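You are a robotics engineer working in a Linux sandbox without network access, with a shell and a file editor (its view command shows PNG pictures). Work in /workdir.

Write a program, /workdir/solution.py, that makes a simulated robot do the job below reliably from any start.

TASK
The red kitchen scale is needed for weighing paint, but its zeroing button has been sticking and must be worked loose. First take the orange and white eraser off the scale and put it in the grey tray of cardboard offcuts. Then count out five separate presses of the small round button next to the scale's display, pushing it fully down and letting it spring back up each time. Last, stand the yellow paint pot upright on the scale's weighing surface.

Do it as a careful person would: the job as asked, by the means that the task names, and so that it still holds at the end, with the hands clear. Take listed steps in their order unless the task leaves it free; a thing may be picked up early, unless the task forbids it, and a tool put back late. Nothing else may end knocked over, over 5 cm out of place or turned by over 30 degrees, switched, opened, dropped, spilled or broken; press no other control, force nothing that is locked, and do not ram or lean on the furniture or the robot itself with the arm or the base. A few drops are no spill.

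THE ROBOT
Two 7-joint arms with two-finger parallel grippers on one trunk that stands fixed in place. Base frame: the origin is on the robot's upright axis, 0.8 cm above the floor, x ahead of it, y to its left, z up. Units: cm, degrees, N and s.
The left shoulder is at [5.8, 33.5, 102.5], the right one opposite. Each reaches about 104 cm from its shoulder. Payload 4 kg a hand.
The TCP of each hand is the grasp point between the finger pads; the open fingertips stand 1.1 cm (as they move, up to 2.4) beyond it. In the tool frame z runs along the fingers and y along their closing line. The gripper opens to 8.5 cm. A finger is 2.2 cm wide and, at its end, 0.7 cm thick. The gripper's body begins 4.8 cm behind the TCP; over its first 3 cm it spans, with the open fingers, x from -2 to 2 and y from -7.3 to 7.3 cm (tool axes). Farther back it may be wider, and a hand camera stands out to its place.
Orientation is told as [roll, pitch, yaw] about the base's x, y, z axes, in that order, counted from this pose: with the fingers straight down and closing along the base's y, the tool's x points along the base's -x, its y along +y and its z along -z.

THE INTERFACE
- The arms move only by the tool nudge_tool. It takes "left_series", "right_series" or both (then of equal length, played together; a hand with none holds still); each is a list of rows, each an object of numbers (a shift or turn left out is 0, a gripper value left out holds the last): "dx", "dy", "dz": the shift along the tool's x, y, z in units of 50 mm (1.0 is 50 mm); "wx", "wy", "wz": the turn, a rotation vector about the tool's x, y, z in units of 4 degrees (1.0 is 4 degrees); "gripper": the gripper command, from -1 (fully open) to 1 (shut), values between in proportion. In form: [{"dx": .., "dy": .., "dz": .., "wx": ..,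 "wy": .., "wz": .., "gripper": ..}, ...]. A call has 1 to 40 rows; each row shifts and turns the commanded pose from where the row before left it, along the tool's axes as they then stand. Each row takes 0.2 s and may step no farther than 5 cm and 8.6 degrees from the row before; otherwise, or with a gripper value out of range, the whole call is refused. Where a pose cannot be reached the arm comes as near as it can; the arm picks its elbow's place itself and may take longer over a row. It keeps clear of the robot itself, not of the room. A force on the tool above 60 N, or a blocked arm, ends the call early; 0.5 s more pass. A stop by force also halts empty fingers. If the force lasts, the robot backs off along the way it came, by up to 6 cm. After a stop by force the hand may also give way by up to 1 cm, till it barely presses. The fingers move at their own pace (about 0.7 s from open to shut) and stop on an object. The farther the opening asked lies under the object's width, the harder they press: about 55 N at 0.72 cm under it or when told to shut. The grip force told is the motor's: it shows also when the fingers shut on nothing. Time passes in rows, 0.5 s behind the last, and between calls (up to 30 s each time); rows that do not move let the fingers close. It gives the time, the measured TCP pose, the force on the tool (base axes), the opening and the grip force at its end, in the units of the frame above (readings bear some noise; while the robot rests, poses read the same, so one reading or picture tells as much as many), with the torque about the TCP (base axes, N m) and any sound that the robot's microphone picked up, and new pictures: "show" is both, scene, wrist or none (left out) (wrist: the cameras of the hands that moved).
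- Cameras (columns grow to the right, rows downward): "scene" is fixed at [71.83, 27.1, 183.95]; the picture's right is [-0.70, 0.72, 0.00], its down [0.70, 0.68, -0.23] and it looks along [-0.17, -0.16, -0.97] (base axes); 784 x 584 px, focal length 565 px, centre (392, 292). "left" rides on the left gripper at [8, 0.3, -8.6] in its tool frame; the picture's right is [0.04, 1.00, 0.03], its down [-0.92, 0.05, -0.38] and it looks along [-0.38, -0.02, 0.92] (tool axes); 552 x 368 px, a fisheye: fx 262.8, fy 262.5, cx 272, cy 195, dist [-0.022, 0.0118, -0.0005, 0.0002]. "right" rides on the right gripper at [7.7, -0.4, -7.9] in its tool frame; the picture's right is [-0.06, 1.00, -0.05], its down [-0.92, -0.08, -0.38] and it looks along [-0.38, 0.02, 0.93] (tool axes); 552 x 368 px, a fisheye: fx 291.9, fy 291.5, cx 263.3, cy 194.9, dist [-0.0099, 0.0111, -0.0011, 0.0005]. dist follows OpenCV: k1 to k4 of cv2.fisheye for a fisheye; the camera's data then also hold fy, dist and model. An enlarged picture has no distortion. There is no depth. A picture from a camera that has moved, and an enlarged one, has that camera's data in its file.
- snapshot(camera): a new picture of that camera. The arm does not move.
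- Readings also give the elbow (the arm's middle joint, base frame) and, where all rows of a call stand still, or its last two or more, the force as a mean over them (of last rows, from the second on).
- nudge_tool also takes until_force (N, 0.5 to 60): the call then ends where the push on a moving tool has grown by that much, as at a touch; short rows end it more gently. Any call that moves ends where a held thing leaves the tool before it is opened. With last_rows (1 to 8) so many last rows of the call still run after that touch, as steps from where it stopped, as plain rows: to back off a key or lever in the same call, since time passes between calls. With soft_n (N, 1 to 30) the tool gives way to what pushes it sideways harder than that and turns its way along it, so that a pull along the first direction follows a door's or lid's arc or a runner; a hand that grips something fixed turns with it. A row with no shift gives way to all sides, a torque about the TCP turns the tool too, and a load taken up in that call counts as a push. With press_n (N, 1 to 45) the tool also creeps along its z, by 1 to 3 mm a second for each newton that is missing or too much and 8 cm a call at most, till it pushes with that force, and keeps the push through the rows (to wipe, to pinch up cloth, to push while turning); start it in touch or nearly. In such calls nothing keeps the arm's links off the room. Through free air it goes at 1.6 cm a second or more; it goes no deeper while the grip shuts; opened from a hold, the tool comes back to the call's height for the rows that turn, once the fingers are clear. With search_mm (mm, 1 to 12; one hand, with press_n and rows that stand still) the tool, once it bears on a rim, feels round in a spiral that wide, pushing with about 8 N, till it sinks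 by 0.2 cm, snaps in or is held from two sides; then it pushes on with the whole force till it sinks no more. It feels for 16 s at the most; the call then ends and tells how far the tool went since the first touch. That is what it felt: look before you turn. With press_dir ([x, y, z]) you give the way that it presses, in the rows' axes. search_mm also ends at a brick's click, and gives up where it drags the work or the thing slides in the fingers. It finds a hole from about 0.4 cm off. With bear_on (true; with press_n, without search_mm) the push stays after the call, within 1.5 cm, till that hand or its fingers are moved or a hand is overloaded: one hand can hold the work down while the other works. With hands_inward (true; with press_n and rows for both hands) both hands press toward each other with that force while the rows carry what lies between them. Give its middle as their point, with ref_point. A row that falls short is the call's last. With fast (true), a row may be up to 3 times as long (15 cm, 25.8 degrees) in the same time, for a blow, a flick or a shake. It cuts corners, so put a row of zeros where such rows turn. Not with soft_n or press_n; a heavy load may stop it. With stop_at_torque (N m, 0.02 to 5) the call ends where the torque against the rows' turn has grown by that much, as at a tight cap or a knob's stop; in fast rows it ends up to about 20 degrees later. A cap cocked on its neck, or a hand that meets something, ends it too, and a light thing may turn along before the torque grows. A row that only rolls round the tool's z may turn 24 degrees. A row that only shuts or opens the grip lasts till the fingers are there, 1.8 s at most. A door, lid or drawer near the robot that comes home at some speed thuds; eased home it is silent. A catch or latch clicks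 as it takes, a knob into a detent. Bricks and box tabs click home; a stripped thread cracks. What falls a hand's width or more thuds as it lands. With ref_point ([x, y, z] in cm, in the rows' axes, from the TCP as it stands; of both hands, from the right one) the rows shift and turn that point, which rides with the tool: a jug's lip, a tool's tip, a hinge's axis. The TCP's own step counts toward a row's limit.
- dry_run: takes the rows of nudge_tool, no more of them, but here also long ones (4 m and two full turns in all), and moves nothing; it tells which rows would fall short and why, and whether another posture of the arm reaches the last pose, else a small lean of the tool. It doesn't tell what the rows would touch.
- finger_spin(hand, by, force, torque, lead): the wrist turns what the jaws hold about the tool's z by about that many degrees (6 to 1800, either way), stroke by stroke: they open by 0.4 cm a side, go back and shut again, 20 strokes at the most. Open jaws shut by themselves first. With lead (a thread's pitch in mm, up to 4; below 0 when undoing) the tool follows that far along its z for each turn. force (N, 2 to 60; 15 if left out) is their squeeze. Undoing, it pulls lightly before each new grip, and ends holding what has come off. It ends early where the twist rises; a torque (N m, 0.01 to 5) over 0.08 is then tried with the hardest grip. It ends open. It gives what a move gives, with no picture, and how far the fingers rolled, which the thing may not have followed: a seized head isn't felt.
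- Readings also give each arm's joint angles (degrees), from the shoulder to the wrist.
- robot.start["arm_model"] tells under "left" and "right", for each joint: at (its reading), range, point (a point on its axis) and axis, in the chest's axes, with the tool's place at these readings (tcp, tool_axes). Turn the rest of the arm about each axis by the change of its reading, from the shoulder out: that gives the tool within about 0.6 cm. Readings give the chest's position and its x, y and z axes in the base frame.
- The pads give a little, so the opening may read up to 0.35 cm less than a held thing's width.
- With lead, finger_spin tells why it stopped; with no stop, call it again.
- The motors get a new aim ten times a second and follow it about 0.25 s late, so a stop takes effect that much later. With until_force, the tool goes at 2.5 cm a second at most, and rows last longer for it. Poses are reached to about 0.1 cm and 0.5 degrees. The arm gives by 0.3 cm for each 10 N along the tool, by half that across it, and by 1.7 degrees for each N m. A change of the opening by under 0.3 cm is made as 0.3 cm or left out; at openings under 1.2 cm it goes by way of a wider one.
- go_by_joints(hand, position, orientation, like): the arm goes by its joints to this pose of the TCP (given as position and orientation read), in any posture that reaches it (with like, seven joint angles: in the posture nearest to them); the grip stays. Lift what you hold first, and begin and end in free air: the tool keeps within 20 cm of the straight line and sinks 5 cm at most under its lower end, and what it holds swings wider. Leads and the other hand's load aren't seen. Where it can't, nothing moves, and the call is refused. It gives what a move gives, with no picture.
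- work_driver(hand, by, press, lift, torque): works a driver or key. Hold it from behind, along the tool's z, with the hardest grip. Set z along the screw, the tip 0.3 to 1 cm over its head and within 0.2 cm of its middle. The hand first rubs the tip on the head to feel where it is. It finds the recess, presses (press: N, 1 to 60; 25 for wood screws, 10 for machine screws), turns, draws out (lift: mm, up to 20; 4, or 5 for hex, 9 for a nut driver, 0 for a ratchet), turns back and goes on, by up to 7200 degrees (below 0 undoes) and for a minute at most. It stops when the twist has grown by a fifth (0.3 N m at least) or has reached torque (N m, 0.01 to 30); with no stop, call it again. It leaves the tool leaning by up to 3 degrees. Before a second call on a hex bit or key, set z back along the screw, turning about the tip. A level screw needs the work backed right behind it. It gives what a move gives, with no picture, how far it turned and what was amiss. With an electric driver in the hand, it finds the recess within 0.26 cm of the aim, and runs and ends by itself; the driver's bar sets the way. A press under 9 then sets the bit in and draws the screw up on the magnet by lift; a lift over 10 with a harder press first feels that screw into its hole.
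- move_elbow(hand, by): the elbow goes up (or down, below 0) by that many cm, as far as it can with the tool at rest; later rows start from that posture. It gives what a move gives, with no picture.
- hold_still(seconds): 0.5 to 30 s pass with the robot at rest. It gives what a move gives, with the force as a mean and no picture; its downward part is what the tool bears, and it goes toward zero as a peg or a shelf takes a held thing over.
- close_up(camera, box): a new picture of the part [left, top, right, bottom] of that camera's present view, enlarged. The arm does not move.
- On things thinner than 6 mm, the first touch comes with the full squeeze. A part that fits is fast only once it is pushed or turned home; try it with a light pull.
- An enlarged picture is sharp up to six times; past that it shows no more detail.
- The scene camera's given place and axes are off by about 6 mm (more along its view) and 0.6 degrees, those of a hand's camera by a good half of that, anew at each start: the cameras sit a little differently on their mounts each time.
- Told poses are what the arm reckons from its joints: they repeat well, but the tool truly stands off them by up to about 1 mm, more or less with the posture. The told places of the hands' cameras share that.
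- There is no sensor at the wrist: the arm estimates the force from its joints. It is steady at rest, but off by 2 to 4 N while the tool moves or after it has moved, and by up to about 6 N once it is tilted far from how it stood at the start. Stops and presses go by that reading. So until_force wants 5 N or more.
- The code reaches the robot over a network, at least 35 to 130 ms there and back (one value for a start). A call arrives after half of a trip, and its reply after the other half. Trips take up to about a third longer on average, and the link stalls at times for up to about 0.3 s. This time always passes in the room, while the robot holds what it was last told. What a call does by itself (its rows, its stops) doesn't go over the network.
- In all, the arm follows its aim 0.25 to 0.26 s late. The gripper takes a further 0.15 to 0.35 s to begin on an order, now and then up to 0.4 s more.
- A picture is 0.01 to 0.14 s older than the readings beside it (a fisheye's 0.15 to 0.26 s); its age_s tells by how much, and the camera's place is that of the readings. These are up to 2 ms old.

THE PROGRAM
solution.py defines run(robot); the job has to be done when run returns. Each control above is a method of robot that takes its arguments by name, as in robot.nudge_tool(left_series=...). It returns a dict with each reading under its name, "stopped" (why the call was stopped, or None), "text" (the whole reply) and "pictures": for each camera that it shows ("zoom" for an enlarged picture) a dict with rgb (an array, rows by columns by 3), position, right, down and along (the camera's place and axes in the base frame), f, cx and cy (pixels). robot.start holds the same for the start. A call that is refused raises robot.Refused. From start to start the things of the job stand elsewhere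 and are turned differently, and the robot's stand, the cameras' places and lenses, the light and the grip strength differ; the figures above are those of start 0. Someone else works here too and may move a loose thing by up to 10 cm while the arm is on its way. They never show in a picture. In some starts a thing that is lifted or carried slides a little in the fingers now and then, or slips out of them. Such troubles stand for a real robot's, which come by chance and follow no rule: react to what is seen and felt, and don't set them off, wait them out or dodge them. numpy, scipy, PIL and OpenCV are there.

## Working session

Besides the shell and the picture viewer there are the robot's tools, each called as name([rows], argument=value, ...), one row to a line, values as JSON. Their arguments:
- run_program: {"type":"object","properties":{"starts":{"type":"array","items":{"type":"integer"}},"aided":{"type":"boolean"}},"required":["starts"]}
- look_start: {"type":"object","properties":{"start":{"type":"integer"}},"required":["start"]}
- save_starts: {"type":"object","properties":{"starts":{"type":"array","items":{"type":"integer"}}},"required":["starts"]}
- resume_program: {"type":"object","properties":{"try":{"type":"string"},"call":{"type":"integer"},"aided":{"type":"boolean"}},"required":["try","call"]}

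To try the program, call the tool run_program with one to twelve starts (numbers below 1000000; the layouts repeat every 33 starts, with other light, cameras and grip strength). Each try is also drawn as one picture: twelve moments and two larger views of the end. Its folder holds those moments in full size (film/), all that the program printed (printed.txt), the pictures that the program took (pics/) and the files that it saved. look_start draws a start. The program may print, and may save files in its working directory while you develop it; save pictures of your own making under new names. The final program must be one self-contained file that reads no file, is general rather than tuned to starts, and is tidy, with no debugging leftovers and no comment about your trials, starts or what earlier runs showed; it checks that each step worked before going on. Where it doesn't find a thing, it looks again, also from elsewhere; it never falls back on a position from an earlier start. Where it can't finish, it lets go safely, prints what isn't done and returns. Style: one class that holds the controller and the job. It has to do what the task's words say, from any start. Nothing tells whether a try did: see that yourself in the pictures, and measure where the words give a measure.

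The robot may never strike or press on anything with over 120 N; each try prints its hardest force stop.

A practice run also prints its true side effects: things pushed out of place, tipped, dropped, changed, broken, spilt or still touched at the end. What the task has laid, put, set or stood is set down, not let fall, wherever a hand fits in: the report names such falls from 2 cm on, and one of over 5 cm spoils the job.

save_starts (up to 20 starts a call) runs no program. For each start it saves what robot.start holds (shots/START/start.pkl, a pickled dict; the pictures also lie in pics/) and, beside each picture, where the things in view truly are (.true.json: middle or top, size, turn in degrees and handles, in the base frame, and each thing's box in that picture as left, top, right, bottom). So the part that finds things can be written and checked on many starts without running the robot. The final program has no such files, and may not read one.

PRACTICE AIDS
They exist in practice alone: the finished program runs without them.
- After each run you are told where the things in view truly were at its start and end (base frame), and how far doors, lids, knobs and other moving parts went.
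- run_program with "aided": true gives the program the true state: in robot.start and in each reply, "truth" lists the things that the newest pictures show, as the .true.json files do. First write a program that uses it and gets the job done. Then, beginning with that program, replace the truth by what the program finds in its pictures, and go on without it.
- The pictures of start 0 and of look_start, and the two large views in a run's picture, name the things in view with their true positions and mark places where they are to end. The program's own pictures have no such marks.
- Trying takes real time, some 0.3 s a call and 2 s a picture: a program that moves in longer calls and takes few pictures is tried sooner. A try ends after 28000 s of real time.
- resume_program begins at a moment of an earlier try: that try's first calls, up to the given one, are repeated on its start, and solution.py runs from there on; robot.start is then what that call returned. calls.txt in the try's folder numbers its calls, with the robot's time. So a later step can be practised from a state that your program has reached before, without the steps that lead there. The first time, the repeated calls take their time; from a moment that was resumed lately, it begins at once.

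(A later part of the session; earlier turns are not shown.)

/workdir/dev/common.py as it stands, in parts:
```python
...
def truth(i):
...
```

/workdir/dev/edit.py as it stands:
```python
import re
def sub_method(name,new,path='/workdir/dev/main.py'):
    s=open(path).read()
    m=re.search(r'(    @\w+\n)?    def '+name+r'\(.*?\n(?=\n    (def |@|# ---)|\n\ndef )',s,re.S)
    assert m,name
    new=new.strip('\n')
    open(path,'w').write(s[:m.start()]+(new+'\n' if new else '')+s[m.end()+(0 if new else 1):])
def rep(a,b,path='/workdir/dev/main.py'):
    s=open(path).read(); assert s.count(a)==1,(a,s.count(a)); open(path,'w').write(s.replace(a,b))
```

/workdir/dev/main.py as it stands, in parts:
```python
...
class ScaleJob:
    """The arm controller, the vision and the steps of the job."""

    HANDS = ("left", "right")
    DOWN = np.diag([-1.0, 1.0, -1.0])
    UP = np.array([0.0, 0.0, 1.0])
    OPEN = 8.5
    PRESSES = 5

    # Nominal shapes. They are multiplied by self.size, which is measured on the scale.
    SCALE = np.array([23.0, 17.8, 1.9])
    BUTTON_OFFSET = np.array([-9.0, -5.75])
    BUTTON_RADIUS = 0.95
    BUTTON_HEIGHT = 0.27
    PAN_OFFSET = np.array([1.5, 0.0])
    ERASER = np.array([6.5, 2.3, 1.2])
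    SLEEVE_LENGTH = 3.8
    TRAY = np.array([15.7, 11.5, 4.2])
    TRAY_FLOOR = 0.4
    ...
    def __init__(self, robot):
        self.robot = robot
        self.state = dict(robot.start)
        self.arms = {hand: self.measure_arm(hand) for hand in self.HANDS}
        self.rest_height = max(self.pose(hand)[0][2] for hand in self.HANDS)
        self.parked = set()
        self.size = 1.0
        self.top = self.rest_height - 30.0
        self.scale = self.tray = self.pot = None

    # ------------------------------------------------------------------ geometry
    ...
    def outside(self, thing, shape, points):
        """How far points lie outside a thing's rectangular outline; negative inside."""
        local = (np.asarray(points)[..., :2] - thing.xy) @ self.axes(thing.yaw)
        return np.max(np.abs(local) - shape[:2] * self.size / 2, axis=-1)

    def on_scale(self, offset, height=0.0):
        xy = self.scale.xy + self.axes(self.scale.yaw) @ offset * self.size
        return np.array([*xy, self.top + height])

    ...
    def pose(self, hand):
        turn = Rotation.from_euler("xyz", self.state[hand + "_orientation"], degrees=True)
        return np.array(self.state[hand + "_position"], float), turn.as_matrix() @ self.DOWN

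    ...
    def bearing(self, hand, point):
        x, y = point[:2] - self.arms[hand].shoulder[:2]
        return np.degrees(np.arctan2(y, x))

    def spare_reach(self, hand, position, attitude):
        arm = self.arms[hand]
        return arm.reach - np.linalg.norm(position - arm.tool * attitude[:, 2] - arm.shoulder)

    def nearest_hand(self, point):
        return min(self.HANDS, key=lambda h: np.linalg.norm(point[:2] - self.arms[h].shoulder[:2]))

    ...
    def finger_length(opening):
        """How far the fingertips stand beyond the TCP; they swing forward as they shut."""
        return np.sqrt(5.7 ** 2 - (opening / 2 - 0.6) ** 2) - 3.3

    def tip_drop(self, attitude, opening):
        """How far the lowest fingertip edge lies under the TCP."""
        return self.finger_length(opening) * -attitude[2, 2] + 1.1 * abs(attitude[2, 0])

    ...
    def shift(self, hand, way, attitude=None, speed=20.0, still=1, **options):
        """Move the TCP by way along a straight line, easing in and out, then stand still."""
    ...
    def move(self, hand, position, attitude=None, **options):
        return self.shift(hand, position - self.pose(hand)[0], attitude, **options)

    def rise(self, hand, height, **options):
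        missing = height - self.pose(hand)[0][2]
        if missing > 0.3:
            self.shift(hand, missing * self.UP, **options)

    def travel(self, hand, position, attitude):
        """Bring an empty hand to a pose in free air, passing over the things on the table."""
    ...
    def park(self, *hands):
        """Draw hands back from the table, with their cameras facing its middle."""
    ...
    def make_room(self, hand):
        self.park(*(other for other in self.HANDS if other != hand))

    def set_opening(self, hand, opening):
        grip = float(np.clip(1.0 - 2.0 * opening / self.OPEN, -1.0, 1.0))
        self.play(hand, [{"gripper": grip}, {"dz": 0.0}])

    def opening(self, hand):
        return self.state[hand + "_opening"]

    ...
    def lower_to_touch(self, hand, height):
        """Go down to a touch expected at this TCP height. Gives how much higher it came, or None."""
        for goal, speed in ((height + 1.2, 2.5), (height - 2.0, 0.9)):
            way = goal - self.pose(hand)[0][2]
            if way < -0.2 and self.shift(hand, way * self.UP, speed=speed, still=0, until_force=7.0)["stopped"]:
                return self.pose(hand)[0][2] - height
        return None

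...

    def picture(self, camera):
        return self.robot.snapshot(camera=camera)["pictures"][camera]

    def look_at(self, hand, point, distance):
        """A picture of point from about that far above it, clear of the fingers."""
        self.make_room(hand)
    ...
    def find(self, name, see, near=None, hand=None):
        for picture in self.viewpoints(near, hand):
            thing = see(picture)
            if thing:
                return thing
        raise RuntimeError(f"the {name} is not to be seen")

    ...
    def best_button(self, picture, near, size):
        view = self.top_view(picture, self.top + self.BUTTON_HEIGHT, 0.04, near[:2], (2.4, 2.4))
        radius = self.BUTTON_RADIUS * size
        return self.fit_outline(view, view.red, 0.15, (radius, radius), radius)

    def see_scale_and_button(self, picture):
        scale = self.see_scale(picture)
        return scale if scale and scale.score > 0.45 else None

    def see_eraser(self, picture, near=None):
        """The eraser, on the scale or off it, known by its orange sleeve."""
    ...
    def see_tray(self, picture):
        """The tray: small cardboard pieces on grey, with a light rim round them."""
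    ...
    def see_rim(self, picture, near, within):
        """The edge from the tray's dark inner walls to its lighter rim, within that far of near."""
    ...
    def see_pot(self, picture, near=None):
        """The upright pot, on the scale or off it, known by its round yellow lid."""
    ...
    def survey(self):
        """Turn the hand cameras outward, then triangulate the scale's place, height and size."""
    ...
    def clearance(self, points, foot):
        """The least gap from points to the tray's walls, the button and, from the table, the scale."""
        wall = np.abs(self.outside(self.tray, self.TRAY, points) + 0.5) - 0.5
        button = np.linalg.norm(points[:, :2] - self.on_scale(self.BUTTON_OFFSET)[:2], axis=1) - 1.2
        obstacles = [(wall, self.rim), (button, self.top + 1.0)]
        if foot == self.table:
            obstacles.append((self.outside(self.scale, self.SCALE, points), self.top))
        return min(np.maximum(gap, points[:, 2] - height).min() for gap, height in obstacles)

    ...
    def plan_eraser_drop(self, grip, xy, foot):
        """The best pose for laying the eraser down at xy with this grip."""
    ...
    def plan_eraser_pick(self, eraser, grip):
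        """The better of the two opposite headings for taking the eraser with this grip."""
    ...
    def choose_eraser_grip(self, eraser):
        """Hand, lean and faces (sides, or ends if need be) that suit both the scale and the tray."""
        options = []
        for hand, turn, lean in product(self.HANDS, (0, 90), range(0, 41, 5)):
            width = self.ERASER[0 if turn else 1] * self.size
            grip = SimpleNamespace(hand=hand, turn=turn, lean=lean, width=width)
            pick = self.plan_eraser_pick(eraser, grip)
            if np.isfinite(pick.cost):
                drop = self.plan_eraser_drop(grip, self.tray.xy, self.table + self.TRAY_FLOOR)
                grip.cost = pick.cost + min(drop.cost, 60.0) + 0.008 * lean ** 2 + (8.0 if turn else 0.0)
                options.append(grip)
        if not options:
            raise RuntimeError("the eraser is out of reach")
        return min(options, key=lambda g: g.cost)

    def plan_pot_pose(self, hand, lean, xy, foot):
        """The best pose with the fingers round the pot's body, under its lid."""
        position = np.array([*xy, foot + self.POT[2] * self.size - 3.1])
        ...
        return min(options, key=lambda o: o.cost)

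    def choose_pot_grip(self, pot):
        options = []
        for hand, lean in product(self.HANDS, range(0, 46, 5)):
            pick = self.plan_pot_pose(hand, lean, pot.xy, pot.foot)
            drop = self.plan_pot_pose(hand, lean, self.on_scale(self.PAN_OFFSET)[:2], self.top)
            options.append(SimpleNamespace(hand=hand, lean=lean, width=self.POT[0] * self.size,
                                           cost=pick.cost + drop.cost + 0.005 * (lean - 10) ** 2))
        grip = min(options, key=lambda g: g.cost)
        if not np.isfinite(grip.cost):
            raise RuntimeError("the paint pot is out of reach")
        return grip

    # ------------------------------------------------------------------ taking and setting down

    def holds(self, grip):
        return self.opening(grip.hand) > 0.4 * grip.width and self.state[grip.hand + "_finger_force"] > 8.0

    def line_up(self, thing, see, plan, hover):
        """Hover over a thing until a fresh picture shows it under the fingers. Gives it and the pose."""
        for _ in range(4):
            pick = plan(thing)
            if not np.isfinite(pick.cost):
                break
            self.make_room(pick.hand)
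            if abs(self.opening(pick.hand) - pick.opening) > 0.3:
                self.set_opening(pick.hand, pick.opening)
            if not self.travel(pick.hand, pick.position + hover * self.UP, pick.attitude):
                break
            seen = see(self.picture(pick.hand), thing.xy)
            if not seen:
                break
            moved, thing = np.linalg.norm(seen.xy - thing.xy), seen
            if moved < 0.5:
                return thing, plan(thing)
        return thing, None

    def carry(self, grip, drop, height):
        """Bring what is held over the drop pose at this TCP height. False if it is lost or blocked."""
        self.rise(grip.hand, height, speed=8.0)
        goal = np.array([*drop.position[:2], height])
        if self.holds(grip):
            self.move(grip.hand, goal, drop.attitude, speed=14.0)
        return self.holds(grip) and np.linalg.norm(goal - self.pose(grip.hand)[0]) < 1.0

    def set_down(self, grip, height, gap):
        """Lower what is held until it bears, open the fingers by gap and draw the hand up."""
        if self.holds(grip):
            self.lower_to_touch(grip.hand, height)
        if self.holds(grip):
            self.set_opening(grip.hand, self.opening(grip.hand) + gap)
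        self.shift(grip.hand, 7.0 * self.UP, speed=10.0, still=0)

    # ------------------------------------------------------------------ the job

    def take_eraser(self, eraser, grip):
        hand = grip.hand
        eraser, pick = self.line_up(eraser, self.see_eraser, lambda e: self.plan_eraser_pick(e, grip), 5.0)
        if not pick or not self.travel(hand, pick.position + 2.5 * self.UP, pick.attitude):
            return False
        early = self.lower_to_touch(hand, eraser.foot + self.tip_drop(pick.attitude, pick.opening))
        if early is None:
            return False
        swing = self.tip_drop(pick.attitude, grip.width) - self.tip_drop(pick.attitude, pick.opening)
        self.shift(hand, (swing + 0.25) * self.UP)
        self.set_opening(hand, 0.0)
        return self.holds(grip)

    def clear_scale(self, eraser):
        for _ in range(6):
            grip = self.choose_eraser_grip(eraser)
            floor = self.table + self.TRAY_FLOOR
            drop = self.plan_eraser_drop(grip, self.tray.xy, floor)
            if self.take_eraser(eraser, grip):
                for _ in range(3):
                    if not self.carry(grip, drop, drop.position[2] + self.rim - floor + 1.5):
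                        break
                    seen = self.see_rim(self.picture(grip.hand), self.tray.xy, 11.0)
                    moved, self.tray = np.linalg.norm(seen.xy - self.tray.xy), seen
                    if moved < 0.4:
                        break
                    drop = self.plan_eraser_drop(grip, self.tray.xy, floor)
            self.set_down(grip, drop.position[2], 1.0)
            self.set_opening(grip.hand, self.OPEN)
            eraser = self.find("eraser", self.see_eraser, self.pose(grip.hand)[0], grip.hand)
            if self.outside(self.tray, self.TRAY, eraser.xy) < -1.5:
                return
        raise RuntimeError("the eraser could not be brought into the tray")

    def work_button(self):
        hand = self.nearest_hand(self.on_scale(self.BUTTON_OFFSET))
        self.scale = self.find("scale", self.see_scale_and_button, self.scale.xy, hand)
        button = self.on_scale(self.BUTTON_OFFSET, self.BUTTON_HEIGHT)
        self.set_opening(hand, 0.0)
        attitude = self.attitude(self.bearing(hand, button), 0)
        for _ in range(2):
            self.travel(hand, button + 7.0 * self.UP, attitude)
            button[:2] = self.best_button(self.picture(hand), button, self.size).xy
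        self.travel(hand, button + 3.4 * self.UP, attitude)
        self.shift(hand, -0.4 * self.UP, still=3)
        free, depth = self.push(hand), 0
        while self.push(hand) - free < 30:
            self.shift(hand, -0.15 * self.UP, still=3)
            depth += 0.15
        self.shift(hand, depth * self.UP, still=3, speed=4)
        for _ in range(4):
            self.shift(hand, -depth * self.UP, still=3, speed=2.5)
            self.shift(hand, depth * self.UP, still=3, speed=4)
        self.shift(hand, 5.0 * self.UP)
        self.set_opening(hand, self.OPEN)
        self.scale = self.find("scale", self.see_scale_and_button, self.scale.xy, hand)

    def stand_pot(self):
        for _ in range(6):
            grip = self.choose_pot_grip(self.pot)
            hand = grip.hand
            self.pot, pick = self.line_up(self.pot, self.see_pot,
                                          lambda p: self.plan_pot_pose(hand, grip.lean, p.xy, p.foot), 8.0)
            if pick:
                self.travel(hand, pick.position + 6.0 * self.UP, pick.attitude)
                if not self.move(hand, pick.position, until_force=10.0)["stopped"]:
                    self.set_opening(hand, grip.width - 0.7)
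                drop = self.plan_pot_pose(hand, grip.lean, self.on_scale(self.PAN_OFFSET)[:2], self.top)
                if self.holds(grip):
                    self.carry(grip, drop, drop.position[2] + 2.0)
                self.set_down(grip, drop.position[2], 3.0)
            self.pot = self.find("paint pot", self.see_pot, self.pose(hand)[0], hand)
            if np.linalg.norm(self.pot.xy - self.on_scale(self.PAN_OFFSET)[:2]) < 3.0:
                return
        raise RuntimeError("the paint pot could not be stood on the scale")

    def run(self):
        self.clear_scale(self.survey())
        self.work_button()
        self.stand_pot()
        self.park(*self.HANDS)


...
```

View /workdir/runs/005_start0/film.png

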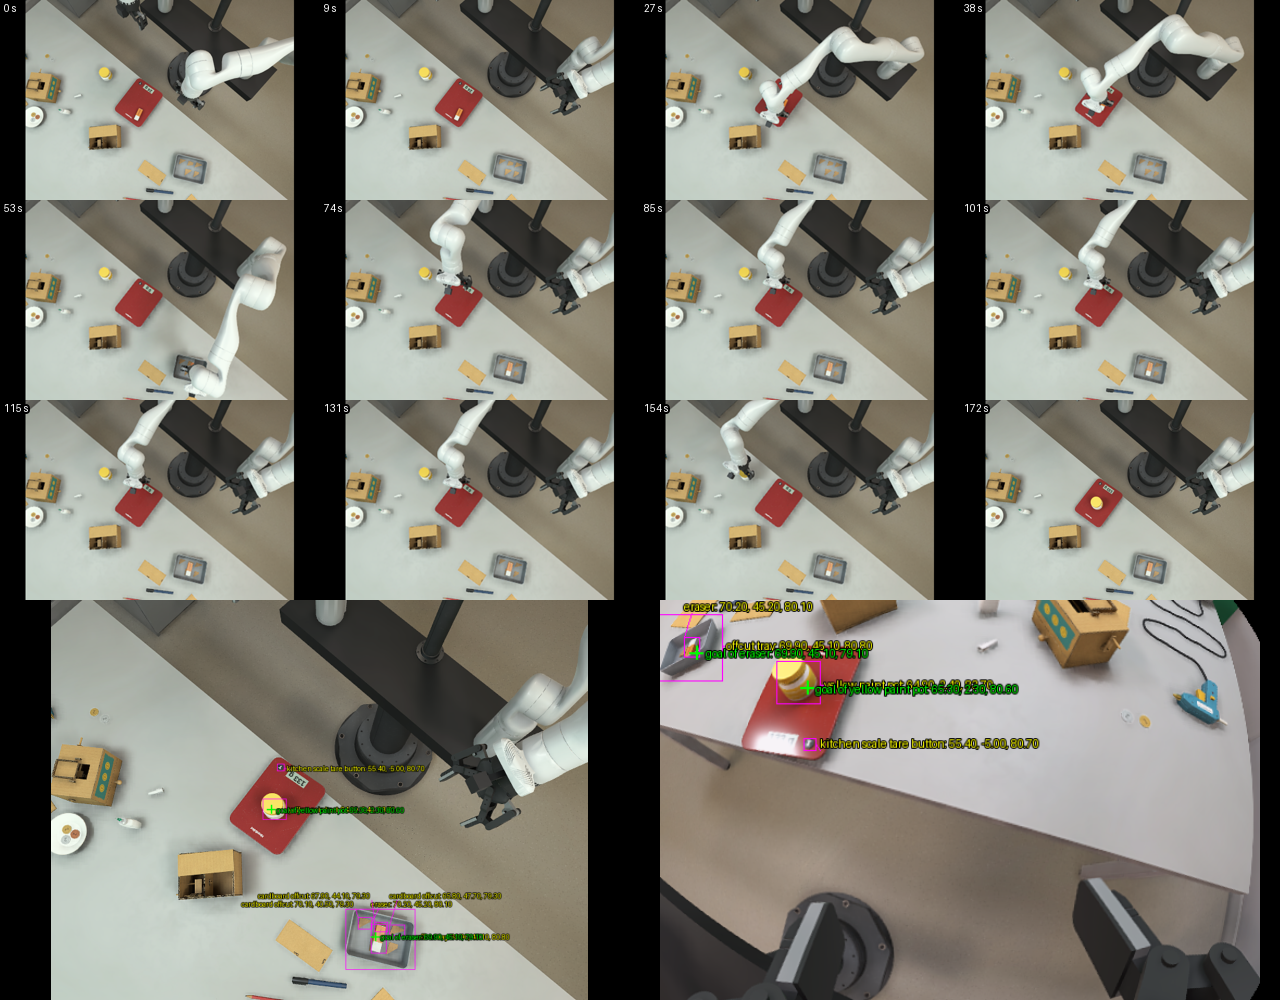

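```bash
cd /workdir; cat > /tmp/e.py <<'E'
import sys; sys.path.insert(0,'/workdir/dev')
from edit import *
s=open('/workdir/dev/main.py').read()
s=s[:s.index("    # ------------------------------------------------------------------ taking and setting down")]+'''    # ------------------------------------------------------------------ taking and setting down

    def holds(self, grip):
        return self.opening(grip.hand) > 0.4 * grip.width and self.state[grip.hand + "_finger_force"] > 8.0

    def line_up(self, thing, see, plan, hovers):
        """Come down over a thing in stages, each once a fresh picture shows it under the fingers.

        Gives the thing as last seen and the pose to take it in, which is None if that failed.
        """
        stage = 0
        for _ in range(8):
            pick = plan(thing)
            if not np.isfinite(pick.cost):
                break
            if stage == len(hovers):
                return thing, pick
            self.make_room(pick.hand)
            if abs(self.opening(pick.hand) - pick.opening) > 0.3:
                self.set_opening(pick.hand, pick.opening)
            if not self.travel(pick.hand, pick.position + hovers[stage] * self.UP, pick.attitude):
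                break
            seen = see(self.picture(pick.hand), thing.xy)
            if not seen:
                break
            moved, thing = np.linalg.norm(seen.xy - thing.xy), seen
            if moved > 2.0:
                stage = 0
            elif moved < 0.6 or stage == 0:
                stage += 1
        return thing, None

    def carry(self, grip, drop, height, speed):
        """Bring what is held over the drop pose at this TCP height. False if it is lost or blocked."""
        goal = np.array([*drop.position[:2], height])
        for _ in range(3):
            self.rise(grip.hand, height, speed=8.0)
            if not self.holds(grip):
                break
            self.move(grip.hand, goal, drop.attitude, speed=speed)
            if not self.holds(grip):
                break
            if np.linalg.norm(goal - self.pose(grip.hand)[0]) < 0.8:
                return True
        return False

    def let_go(self, grip):
        """Open the fingers a little, draw the hand straight up and open it fully."""
        if self.opening(grip.hand) > 0.4:
            self.set_opening(grip.hand, self.opening(grip.hand) + grip.release)
        self.grip = None
        self.rise(grip.hand, self.table + 14.0, speed=10.0, still=0)
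        if self.opening(grip.hand) < self.OPEN - 0.3:
            self.set_opening(grip.hand, self.OPEN)

    def put_down_here(self, grip):
        """Lower what the hand may still hold until it bears on something."""
        if self.holds(grip):
            self.lower_to_touch(grip.hand, self.table + 3.0)

    # ------------------------------------------------------------------ step 1: the eraser

    def take_eraser(self, eraser, grip):
        """Feel for the surface on both sides of the eraser and pinch it just above that."""
        hand = grip.hand
        eraser, pick = self.line_up(eraser, self.see_eraser, lambda e: self.plan_eraser_pick(e, grip), (6.0, 2.5))
        if not pick or not self.travel(hand, pick.position + 2.2 * self.UP, pick.attitude):
            return False
        early = self.lower_to_touch(hand, eraser.foot + self.tip_drop(pick.attitude, pick.opening))
        if early is None:
            return False
        swing = self.tip_drop(pick.attitude, grip.width) - self.tip_drop(pick.attitude, pick.opening)
        self.shift(hand, (swing + 0.15) * self.UP)
        seen = self.see_eraser(self.picture(hand), eraser.xy)
        if seen and np.linalg.norm(seen.xy - eraser.xy) > 1.8:
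            return False
        self.grip = grip
        self.set_opening(hand, 0.0)
        if self.holds(grip) and eraser.foot == self.top:
            self.top += early
        return self.holds(grip)

    def deliver_eraser(self, grip):
        """Lower the eraser into the tray or, if this hand cannot reach it, to where the other can take it."""
        floor = self.table + self.TRAY_FLOOR
        for _ in range(6):
            drop = self.plan_eraser_drop(grip, self.tray.xy, floor)
            if drop.cost > self.AWKWARD:
                toward = self.tray.xy - self.scale.xy
                drop = self.plan_eraser_drop(grip, self.scale.xy + 4.0 * toward / np.linalg.norm(toward), self.top)
                self.carry(grip, drop, drop.position[2] + self.rim - self.top + 1.5, 14.0)
                break
            if not self.carry(grip, drop, drop.position[2] + self.rim - floor + 1.5, 14.0):
                break
            seen = (self.see_rim(self.picture(grip.hand), self.tray.xy, 11.0)
                    or self.see_tray(self.picture("scene"))
                    or self.find("tray", self.see_tray, self.tray.xy, grip.hand))
            moved, self.tray = np.linalg.norm(seen.xy - self.tray.xy), seen
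            if moved < 0.5 and np.linalg.norm((drop.position - self.pose(grip.hand)[0])[:2]) < 0.8:
                early = self.lower_to_touch(grip.hand, drop.position[2] + 0.4)
                if not self.holds(grip) or early is None or early < 1.8:
                    return
        self.put_down_here(grip)

    def clear_scale(self):
        eraser = self.survey()
        for _ in range(7):
            grip = self.choose_eraser_grip(eraser)
            if self.take_eraser(eraser, grip):
                self.deliver_eraser(grip)
            self.let_go(grip)
            eraser = self.find("eraser", self.see_eraser, self.pose(grip.hand)[0], grip.hand)
            self.tray = self.see_tray(self.last_picture) or self.tray
            if self.outside(self.tray, self.TRAY, eraser.xy) < -1.5:
                return
            self.scale = self.see_scale_and_button(self.last_picture) or self.scale
        raise RuntimeError("the eraser could not be brought into the tray")

    # ------------------------------------------------------------------ step 2: the button

    def aim_at_button(self, hand):
        """Bring the shut fingers over the button. Gives the TCP's place at which they touch it."""
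        for _ in range(3):
            self.scale = self.find("scale", self.see_scale_and_button, self.scale.xy, hand)
            self.make_room(hand)
            self.set_opening(hand, 0.0)
            button = self.on_scale(self.BUTTON_OFFSET, self.BUTTON_HEIGHT)
            for _ in range(4):
                for lean in range(0, 41, 5):
                    attitude = self.attitude(self.bearing(hand, button), lean)
                    touch = button - attitude @ [-1.0 if lean else 0.0, 0.0, self.finger_length(0.0)]
                    if self.spare_reach(hand, touch + 5.0 * self.UP, attitude) > 0:
                        break
                if not self.travel(hand, touch + 4.5 * self.UP, attitude):
                    break
                seen = self.best_button(self.picture(hand), button, self.size)
                if seen.score < 0.45:
                    break
                error = np.array([*(seen.xy - button[:2]), 0.0])
                if np.linalg.norm(error) < 0.5:
                    return touch + error
                button += error
        raise RuntimeError("the fingers could not be brought over the button")

    def press(self, hand, touch, stroke):
        """Push until the button has clicked and sinks no more under a growing force, then lift clear.

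        Begins with the given stroke. Gives the stroke that reached the end stop, or None without a click.
        """
        self.move(hand, touch + 0.8 * self.UP, speed=6.0, still=3)
        free, clicks = self.force(hand), self.clicks
        step, pushed, clicked = stroke, np.zeros(3), []
        for _ in range(30):
            stopped = self.shift(hand, step, speed=2.5, still=3)["stopped"]
            pushed = pushed + step
            load, height = self.force(hand) - free, self.pose(hand)[0][2]
            if self.clicks > clicks:
                clicked.append(SimpleNamespace(load=load[2], height=height, pushed=pushed))
            lighter = [s for s in clicked if s.load <= load[2] - max(5.0, 0.22 * load[2])]
            if lighter:
                stroke = lighter[-1].pushed
                if lighter[-1].height - height < 0.025:
                    break
            if stopped or load[2] > self.HARDEST_PRESS or height < touch[2] - 1.0:
                break
            step = np.array([*np.clip(0.02 * load[:2], -0.1, 0.1), -0.22])
        self.shift(hand, -pushed, speed=4.0, still=3)
        if self.pose(hand)[0][2] < touch[2] + 0.4:
            self.move(hand, touch + 1.0 * self.UP, still=3)
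        return stroke if clicked else None

    def work_button(self):
        hand = self.nearest_hand(self.on_scale(self.BUTTON_OFFSET))
        for _ in range(3):
            touch, stroke = self.aim_at_button(hand), -1.0 * self.UP
            while self.presses < self.PRESSES and (stroke := self.press(hand, touch, stroke)) is not None:
                self.presses += 1
            self.rise(hand, self.table + 14.0, still=0)
            self.set_opening(hand, self.OPEN)
            if self.presses == self.PRESSES:
                return
        raise RuntimeError(f"the button clicked only {self.presses} times")

    # ------------------------------------------------------------------ step 3: the pot

    def take_pot(self, grip):
        hand = grip.hand
        self.pot, pick = self.line_up(self.pot, self.see_pot,
                                      lambda p: self.plan_pot_pose(hand, grip.lean, p.xy, p.foot), (9.0, 5.5))
        if not pick or self.move(hand, pick.position, speed=2.5, until_force=8.0)["stopped"]:
            return False
        self.see_pot(self.picture(hand), self.pot.xy)
        self.grip = grip
        self.set_opening(hand, grip.width - 0.8)
        return self.holds(grip) and abs(self.opening(hand) - grip.width) < 0.5

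    def deliver_pot(self, grip):
        other = self.HANDS[1 - self.HANDS.index(grip.hand)]
        for _ in range(3):
            drop = self.plan_pot_pose(grip.hand, grip.lean, self.on_scale(self.PAN_OFFSET)[:2], self.top)
            if not self.carry(grip, drop, drop.position[2] + 2.0, 9.0):
                break
            self.picture(grip.hand)
            seen = self.see_scale_and_button(self.picture(other)) or self.see_scale_and_button(self.picture("scene"))
            if not seen or np.linalg.norm(seen.xy - self.scale.xy) < 2.5:
                self.lower_to_touch(grip.hand, drop.position[2])
                return
            self.scale = seen
        self.put_down_here(grip)

    def stand_pot(self):
        for _ in range(7):
            grip = self.choose_pot_grip(self.pot)
            if self.take_pot(grip):
                self.deliver_pot(grip)
            self.let_go(grip)
            self.pot = self.find("paint pot", self.see_pot, self.pose(grip.hand)[0], grip.hand)
            self.scale = self.see_scale_and_button(self.last_picture) or self.scale
            if np.linalg.norm(self.pot.xy - self.on_scale(self.PAN_OFFSET)[:2]) < 3.5:
                return
        raise RuntimeError("the paint pot could not be stood on the scale")

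    # ------------------------------------------------------------------ the job

    def withdraw(self):
        """Set down whatever is still held and draw both hands back."""
        if self.grip:
            self.put_down_here(self.grip)
            self.let_go(self.grip)
        self.park(*self.HANDS)

    def run(self):
        steps = [("put the eraser in the tray", self.clear_scale),
                 ("press the button five times", self.work_button),
                 ("stand the paint pot on the scale", self.stand_pot)]
        try:
            while steps:
                steps[0][1]()
                print("Done:", steps.pop(0)[0])
        except (RuntimeError, self.robot.Refused) as trouble:
            print(f"Stopped: {trouble}. Not done:", "; ".join(name for name, _ in steps))
        self.withdraw()


def run(robot):
    ScaleJob(robot).run()
'''
open('/workdir/dev/main.py','w').write(s)
rep("    PRESSES = 5\n","    PRESSES = 5\n    HARDEST_PRESS = 48.0\n    AWKWARD = 40.0\n")
rep("        self.scale = self.tray = self.pot = None\n","        self.scale = self.tray = self.pot = self.grip = self.last_picture = None\n        self.clicks = self.presses = 0\n")
rep("min(drop.cost, 60.0)","min(drop.cost, self.AWKWARD + 20.0)")
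rep("turn=turn, lean=lean, width=width)","turn=turn, lean=lean, width=width, release=1.0)")
rep("lean=lean, width=self.POT[0] * self.size,\n","lean=lean, width=self.POT[0] * self.size, release=3.5,\n")
sub_method('push','''
    def force(self, hand):
        return np.array(self.state[hand + "_wrist_force"], float)
''')
sub_method('play','''
    def note(self, reply):
        self.state.update(reply)
        self.clicks += sum("click" in line for line in reply["text"].splitlines() if line.startswith("heard"))
        return reply

    def play(self, hand, rows, **options):
        self.parked.discard(hand)
        for first in range(0, len(rows), 40):
            reply = self.note(self.robot.nudge_tool(**{hand + "_series": rows[first:first + 40]}, **options))
            if reply["stopped"]:
                break
        return reply
''')
sub_method('picture','''
    def picture(self, camera):
        self.last_picture = self.note(self.robot.snapshot(camera=camera))["pictures"][camera]
        return self.last_picture
''')
rep("        if foot == self.table:\n","        if foot < self.top - 1.0:\n")
E
python3 /tmp/e.py; cat dev/main.py dev/tail.py > solution.py
cat > dev/plan.py <<'E'
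import sys,time; sys.path.insert(0,'dev')
from common import *
from main import *
from collections import Counter
rng=np.random.default_rng(0); C=Counter()
for i in range(33):
    s,_=load(i);T=truth(i); j=ScaleJob(SimpleNamespace(start=s)); S=T['kitchen scale']
    j.top=S['foot_top_z'][1]; j.size=S['size'][1]/23; j.scale=SimpleNamespace(xy=np.array(S['centre'][:2]),yaw=S['yaw']+90)
    mk=lambda n,f:SimpleNamespace(xy=np.array(T[n]['centre'][:2]),yaw=T[n]['yaw'],foot=f)
    j.tray=mk('offcut tray',0); j.pot=mk('yellow paint pot',j.table); e=mk('eraser',j.top)
    t=time.time(); g=j.choose_eraser_grip(e); d=j.plan_eraser_drop(g,j.tray.xy,j.table+.4); p=j.choose_pot_grip(j.pot)
    b=j.on_scale(j.BUTTON_OFFSET); h=j.nearest_hand(b)
    print(i,g.hand[0],g.turn,g.lean,f'{j.plan_eraser_pick(e,g).cost:.1f} {d.cost:.1f} pot',p.hand[0],p.lean,f'{p.cost:.1f} btn {h[0]} {j.spare_reach(h,b+7.6*j.UP,j.DOWN):.0f}',end=' | ' if i%3<2 else '\n')
    for k in range(8):
        e=SimpleNamespace(xy=j.on_scale(rng.uniform([-6,-7],[9,7]))[:2],yaw=rng.uniform(0,180),foot=j.top)
        try:
            g=j.choose_eraser_grip(e); d=j.plan_eraser_drop(g,j.tray.xy,j.table+.4); C[g.hand,g.turn,'relay' if d.cost>j.AWKWARD else 'tight' if d.cost>12 else 'ok']+=1
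        except RuntimeError: C['none']+=1
print(C)
E
python3 dev/plan.py
```

```text
0 l 0 10 0.9 0.4 pot r 10 0.0 btn r 12 | 1 r 0 25 1.0 18.9 pot r 15 0.1 btn r 10 | 2 l 0 0 1.4 1.0 pot r 15 0.1 btn l 12
3 l 90 10 1.3 3.4 pot r 20 1.0 btn r 5 | 4 l 0 0 1.3 0.1 pot r 10 0.0 btn r 14 | 5 l 90 15 0.4 2.9 pot r 10 0.0 btn r 15
6 l 0 30 3.4 0.9 pot r 20 0.7 btn r 5 | 7 l 0 5 0.9 1.0 pot r 15 0.1 btn r 9 | 8 l 0 25 3.8 1.2 pot r 25 1.4 btn r 2
9 l 0 15 0.2 1.2 pot r 25 1.1 btn l 5 | 10 l 0 10 1.1 1.1 pot l 20 0.5 btn l 11 | 11 l 0 15 3.2 0.6 pot r 10 0.0 btn r 12
12 l 0 25 2.8 6.7 pot r 30 2.0 btn r -0 | 13 l 0 10 4.3 0.3 pot r 20 1.1 btn l 10 | 14 l 0 10 1.1 1.1 pot r 25 1.6 btn r 2
15 r 0 30 1.1 12.7 pot r 20 0.5 btn r 4 | 16 l 0 0 0.7 1.0 pot r 10 0.0 btn r 12 | 17 l 90 20 0.5 5.9 pot r 15 0.1 btn r 9
18 l 0 0 0.0 1.9 pot r 10 0.0 btn r 18 | 19 l 0 10 0.9 3.8 pot r 10 0.1 btn r 9 | 20 l 0 0 1.3 2.7 pot r 10 0.0 btn r 15
21 l 0 10 2.8 0.4 pot r 20 0.5 btn l 12 | 22 l 0 10 1.7 2.1 pot r 10 0.0 btn r 18 | 23 l 90 20 2.3 4.8 pot r 15 0.1 btn r 8
24 l 0 0 1.4 1.1 pot r 15 0.4 btn r 7 | 25 l 0 0 1.0 0.0 pot r 10 0.0 btn r 13 | 26 l 0 15 0.1 1.4 pot r 10 0.0 btn r 16
27 l 0 25 3.9 1.1 pot r 15 0.5 btn r 8 | 28 l 0 5 1.0 1.1 pot r 10 0.0 btn r 16 | 29 l 0 0 1.1 0.9 pot r 10 0.0 btn r 11
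30 l 0 20 2.8 3.4 pot r 10 0.0 btn r 17 | 31 r 0 35 0.9 7.6 pot r 10 0.0 btn r 11 | 32 l 0 15 5.7 0.0 pot r 10 0.0 btn r 16
Counter({('left', 0, 'ok'): 209, ('left', 90, 'ok'): 28, ('right', 0, 'ok'): 13, ('right', 0, 'tight'): 8, ('left', 90, 'tight'): 3, ('right', 90, 'tight'): 2, ('left', 0, 'tight'): 1})
```

run_program(starts=[1,5,12,15,17,32])

```text
start 1: the program ran to its end; ended at 137 s after 86 calls; force stops 0; side effects: none; picture: runs/006_start1/film.png
truly, at the start (base frame, cm): eraser middle [70.7, -12.2, 83.9], turned 67.0 degrees; offcut tray top [71.8, 12.3, 81.8], turned -173.0 degrees; kitchen scale tare button middle [59.7, -12.0, 83.4], slid to -0.0 (shut 0.0, open 0.2); yellow paint pot middle [67.0, -32.3, 84.6], turned -95.0 degrees; kitchen scale pan top [71.8, -8.7, 83.3], turned -103.0 degrees; yellow paint lid middle [67.0, -32.3, 87.5], turned -95.0 degrees; kitchen scale middle [69.9, -8.3, 82.3], turned -103.0 degrees; glue tip cap middle [80.4, -36.2, 81.9], turned 135.0 degrees
truly, at the end (base frame, cm): eraser middle [72.1, 12.4, 82.8], turned 34.0 degrees; offcut tray top [71.8, 12.3, 81.8], turned -173.0 degrees; kitchen scale tare button middle [59.7, -12.0, 83.4], slid to -0.0 (shut 0.0, open 0.2); yellow paint pot middle [70.9, -8.9, 86.5], turned -76.0 degrees; kitchen scale pan top [71.8, -8.7, 83.3], turned -103.0 degrees
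truly, parts that move: kitchen scale tare button slides from 0 (shut) to 2 (open) mm: -0 at the start, -0 to 2.1 on the way, -0 at the end; cardboard paddle slides from -7 (shut) to 1 (open) mm: -0.1 at the start, -0.1 to -0.1 on the way, -0.1 at the end; coin bank drawer slides from 0 (shut) to 88 (open) mm: 0 at the start, 0 to 0 on the way, 0 at the end; coin bank crank turns from 0 (shut) to 360 (open) degrees: -0 at the start, -0 to -0 on the way, -0 at the end; coin tipper turns from 0 (shut) to 62 (open) degrees: -0 at the start, -0 to -0 on the way, -0 at the end
Done: put the eraser in the tray
Done: press the button five times
Done: stand the paint pot on the scale

start 5: the program ran to its end; ended at 160 s after 99 calls; force stops 0; side effects: none; picture: runs/006_start5/film.png
truly, at the start (base frame, cm): eraser middle [69.7, -2.8, 80.1], turned 40.0 degrees; offcut tray top [62.1, 39.1, 78.0], turned -124.0 degrees; kitchen scale tare button middle [53.6, -9.7, 79.6], slid to -0.0 (shut 0.0, open 0.2); yellow paint pot middle [58.3, -27.6, 80.7], turned -100.0 degrees; kitchen scale pan top [63.2, -2.4, 79.5], turned -81.0 degrees; cardboard offcut middle [58.1, 37.0, 78.2], turned -125.0 degrees; kitchen scale middle [61.4, -2.7, 78.5], turned -81.0 degrees; yellow paint lid middle [58.3, -27.6, 83.5], turned -100.0 degrees; cardboard offcut middle [63.7, 37.8, 78.2], turned -121.0 degrees; offcut tray middle [62.1, 39.1, 79.7], turned -124.0 degrees; cardboard offcut middle [60.4, 40.5, 78.2], turned -133.0 degrees; cardboard offcut middle [66.0, 41.2, 78.2], turned -128.0 degrees; cardboard offcut middle [62.7, 43.9, 78.2], turned -135.0 degrees; cardboard strip middle [79.9, -5.1, 87.3], turned -88.0 degrees; open cardboard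 box middle [82.5, -5.1, 82.4], turned -90.0 degrees; cardboard top panel middle [87.0, 25.9, 77.8], turned -75.0 degrees
truly, at the end (base frame, cm): eraser middle [62.3, 39.6, 79.0], turned 60.0 degrees; offcut tray top [62.1, 39.1, 78.0], turned -124.0 degrees; kitchen scale tare button middle [53.5, -9.2, 79.6], slid to -0.0 (shut 0.0, open 0.2); yellow paint pot middle [62.5, -1.4, 82.5], turned -46.0 degrees; kitchen scale pan top [63.1, -1.9, 79.5], turned -81.0 degrees; cardboard offcut middle [58.2, 37.1, 78.2], turned -125.0 degrees; cardboard offcut middle [60.4, 40.5, 78.2], turned -134.0 degrees; offcut tray middle [62.1, 39.1, 79.7], turned -124.0 degrees; cardboard offcut middle [63.8, 37.8, 78.2], turned -121.0 degrees; cardboard offcut middle [62.6, 43.9, 78.2], turned -135.0 degrees; cardboard offcut middle [66.1, 41.2, 78.2], turned -128.0 degrees
truly, parts that move: kitchen scale tare button slides from 0 (shut) to 2 (open) mm: -0 at the start, -0 to 2.1 on the way, -0 at the end; cardboard paddle slides from -6 (shut) to 1 (open) mm: -0.1 at the start, -0.1 to -0.1 on the way, -0.1 at the end; open box crank turns from 0 (shut) to 360 (open) degrees: -0 at the start, -0 to -0 on the way, -0 at the end; coin bank drawer slides from 0 (shut) to 84 (open) mm: 0 at the start, 0 to 0 on the way, 0 at the end
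Done: put the eraser in the tray
Done: press the button five times
Done: stand the paint pot on the scale

start 12: the program ran to its end; ended at 146 s after 90 calls; force stops 0; side effects: none; picture: runs/006_start12/film.png
truly, at the start (base frame, cm): eraser middle [83.7, 5.3, 74.8], turned -7.0 degrees; offcut tray top [77.1, 23.1, 72.9], turned 108.0 degrees; kitchen scale tare button middle [69.5, -3.8, 74.3], slid to -0.0 (shut 0.0, open 0.2); yellow paint pot middle [73.2, -21.5, 75.4], turned -87.0 degrees; kitchen scale pan top [79.4, 1.3, 74.2], turned -91.0 degrees; cardboard offcut middle [75.1, 22.6, 73.1], turned 110.0 degrees; yellow paint lid middle [73.2, -21.5, 78.0], turned -87.0 degrees; offcut tray middle [77.1, 23.1, 74.4], turned 108.0 degrees; cardboard offcut middle [76.3, 19.0, 73.1], turned 104.0 degrees
truly, at the end (base frame, cm): eraser middle [77.8, 23.0, 73.8], turned 22.0 degrees; offcut tray top [77.1, 23.1, 72.9], turned 108.0 degrees; kitchen scale tare button middle [69.5, -3.8, 74.3], slid to -0.0 (shut 0.0, open 0.2); yellow paint pot middle [78.8, 1.3, 77.1], turned -78.0 degrees; kitchen scale pan top [79.4, 1.4, 74.2], turned -91.0 degrees
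truly, parts that move: kitchen scale tare button slides from 0 (shut) to 2 (open) mm: -0 at the start, -0 to 1.9 on the way, -0 at the end; cardboard paddle slides from -6 (shut) to 1 (open) mm: -0.1 at the start, -0.1 to -0.1 on the way, -0.1 at the end; open box crank turns from 0 (shut) to 360 (open) degrees: -0 at the start, -0 to -0 on the way, -0 at the end; coin bank drawer slides from 0 (shut) to 78 (open) mm: 0 at the start, 0 to 0 on the way, 0 at the end; coin bank crank turns from 0 (shut) to 360 (open) degrees: -0 at the start, -0 to -0 on the way, -0 at the end
Done: put the eraser in the tray
Done: press the button five times
Done: stand the paint pot on the scale

start 15: the program ran to its end; ended at 154 s after 92 calls; force stops 0; side effects: none; picture: runs/006_start15/film.png
truly, at the start (base frame, cm): eraser middle [77.6, -11.5, 72.7], turned 72.0 degrees; offcut tray top [75.0, 18.6, 70.9], turned -74.0 degrees; kitchen scale tare button middle [66.4, -7.3, 72.2], slid to -0.0 (shut 0.0, open 0.2); yellow paint pot middle [73.5, -26.9, 73.3], turned -115.0 degrees; kitchen scale pan top [77.3, -6.3, 72.2], turned -112.0 degrees; yellow paint lid middle [73.5, -26.9, 75.8], turned -115.0 degrees; glue tip cap middle [76.1, -37.3, 70.9], turned 108.0 degrees; cardboard offcut middle [72.1, 21.8, 71.0], turned -86.0 degrees; cardboard offcut middle [73.1, 18.2, 71.0], turned -83.0 degrees; cardboard offcut middle [74.1, 14.6, 71.0], turned -75.0 degrees
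truly, at the end (base frame, cm): eraser middle [75.0, 18.7, 71.7], turned 108.0 degrees; offcut tray top [75.0, 18.5, 70.9], turned -74.0 degrees; kitchen scale tare button middle [66.4, -7.3, 72.2], slid to -0.0 (shut 0.0, open 0.2); yellow paint pot middle [76.6, -6.0, 74.9], turned -104.0 degrees; kitchen scale pan top [77.3, -6.3, 72.2], turned -112.0 degrees
truly, parts that move: kitchen scale tare button slides from 0 (shut) to 2 (open) mm: -0 at the start, -0 to 1.9 on the way, -0 at the end; cardboard paddle slides from -6 (shut) to 1 (open) mm: -0.1 at the start, -0.1 to -0.1 on the way, -0.1 at the end; open box crank turns from 0 (shut) to 360 (open) degrees: -0 at the start, -0 to -0 on the way, -0 at the end; coin bank drawer slides from 0 (shut) to 76 (open) mm: 0 at the start, 0 to 0 on the way, 0 at the end
Done: put the eraser in the tray
Done: press the button five times
Done: stand the paint pot on the scale

start 17: the program ran to its end; ended at 149 s after 89 calls; force stops 0; side effects: none; picture: runs/006_start17/film.png
truly, at the start (base frame, cm): eraser middle [72.7, -4.3, 81.6], turned -114.0 degrees; offcut tray top [62.7, 42.9, 79.6], turned 94.0 degrees; kitchen scale tare button middle [58.8, -6.9, 81.2], slid to -0.0 (shut 0.0, open 0.2); yellow paint pot middle [68.6, -27.0, 82.3], turned -93.0 degrees; kitchen scale pan top [70.5, -3.0, 81.0], turned -100.0 degrees; yellow paint lid middle [68.6, -27.0, 85.2], turned -93.0 degrees; kitchen scale middle [68.6, -2.7, 80.1], turned -100.0 degrees; cardboard offcut middle [60.8, 38.8, 79.8], turned 90.0 degrees
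truly, at the end (base frame, cm): eraser middle [62.8, 42.9, 80.5], turned -81.0 degrees; offcut tray top [62.7, 42.9, 79.6], turned 94.0 degrees; kitchen scale tare button middle [58.8, -6.9, 81.2], slid to -0.0 (shut 0.0, open 0.2); yellow paint pot middle [69.9, -2.5, 84.2], turned -76.0 degrees; kitchen scale pan top [70.5, -3.0, 81.0], turned -100.0 degrees; cardboard offcut middle [60.8, 38.8, 79.8], turned 90.0 degrees; cardboard offcut middle [60.5, 43.0, 79.8], turned 96.0 degrees; offcut tray middle [62.7, 42.9, 81.3], turned 94.0 degrees; cardboard offcut middle [65.2, 38.7, 79.8], turned 82.0 degrees; cardboard offcut middle [64.9, 42.8, 79.8], turned 84.0 degrees; cardboard offcut middle [64.6, 47.0, 79.8], turned 93.0 degrees
truly, parts that move: kitchen scale tare button slides from 0 (shut) to 2 (open) mm: -0 at the start, -0 to 2.1 on the way, -0 at the end; open box crank turns from 0 (shut) to 360 (open) degrees: -0 at the start, -0 to -0 on the way, -0 at the end; cardboard paddle slides from -6 (shut) to 1 (open) mm: -0.1 at the start, -0.1 to -0.1 on the way, -0.1 at the end; coin bank drawer slides from 0 (shut) to 86 (open) mm: 0 at the start, 0 to 0 on the way, 0 at the end; coin bank crank turns from 0 (shut) to 360 (open) degrees: -0 at the start, -0 to -0 on the way, -0 at the end
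Done: put the eraser in the tray
Done: press the button five times
Done: stand the paint pot on the scale

start 32: the program ran to its end; ended at 137 s after 87 calls; force stops 0; side effects: none; picture: runs/006_start32/film.png
truly, at the start (base frame, cm): eraser middle [58.2, -13.9, 81.9], turned -21.0 degrees; offcut tray top [69.0, 17.4, 79.8], turned 71.0 degrees; kitchen scale tare button middle [56.6, -19.0, 81.4], slid to -0.0 (shut 0.0, open 0.2); yellow paint pot middle [63.1, -35.5, 82.6], turned -104.0 degrees; kitchen scale pan top [65.9, -10.8, 81.3], turned -76.0 degrees; yellow paint lid middle [63.1, -35.5, 85.5], turned -104.0 degrees; cardboard offcut middle [65.6, 14.3, 80.0], turned 67.0 degrees; cardboard offcut middle [67.0, 18.3, 80.0], turned 74.0 degrees; offcut tray middle [69.0, 17.4, 81.5], turned 71.0 degrees; kitchen scale middle [64.1, -11.2, 80.3], turned -76.0 degrees; cardboard offcut middle [69.7, 12.5, 80.0], turned 60.0 degrees; cardboard offcut middle [71.0, 16.5, 80.0], turned 62.0 degrees; cardboard offcut middle [72.4, 20.6, 80.0], turned 70.0 degrees
truly, at the end (base frame, cm): eraser middle [69.4, 17.2, 80.8], turned -14.0 degrees; offcut tray top [69.1, 17.5, 79.8], turned 71.0 degrees; kitchen scale tare button middle [56.6, -19.0, 81.4], slid to -0.0 (shut 0.0, open 0.2); yellow paint pot middle [65.5, -11.0, 84.5], turned -85.0 degrees; kitchen scale pan top [65.9, -10.7, 81.3], turned -76.0 degrees; yellow paint lid middle [65.5, -11.0, 87.4], turned -85.0 degrees; cardboard offcut middle [67.0, 18.3, 80.0], turned 74.0 degrees; kitchen scale middle [64.1, -11.2, 80.3], turned -76.0 degrees; offcut tray middle [69.1, 17.5, 81.5], turned 71.0 degrees; cardboard offcut middle [65.7, 14.3, 80.0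], turned 67.0 degrees
truly, parts that move: kitchen scale tare button slides from 0 (shut) to 2 (open) mm: -0 at the start, -0 to 2.1 on the way, -0 at the end; cardboard paddle slides from -7 (shut) to 1 (open) mm: -0.1 at the start, -0.1 to -0.1 on the way, -0.1 at the end; open box crank turns from 0 (shut) to 360 (open) degrees: -0 at the start, -0 to -0 on the way, -0 at the end; coin tipper turns from 0 (shut) to 62 (open) degrees: -0 at the start, -0 to -0 on the way, -0 at the end; coin bank drawer slides from 0 (shut) to 87 (open) mm: 0 at the start, 0 to 0 on the way, 0 at the end
Done: put the eraser in the tray
Done: press the button five times
Done: stand the paint pot on the scale
```

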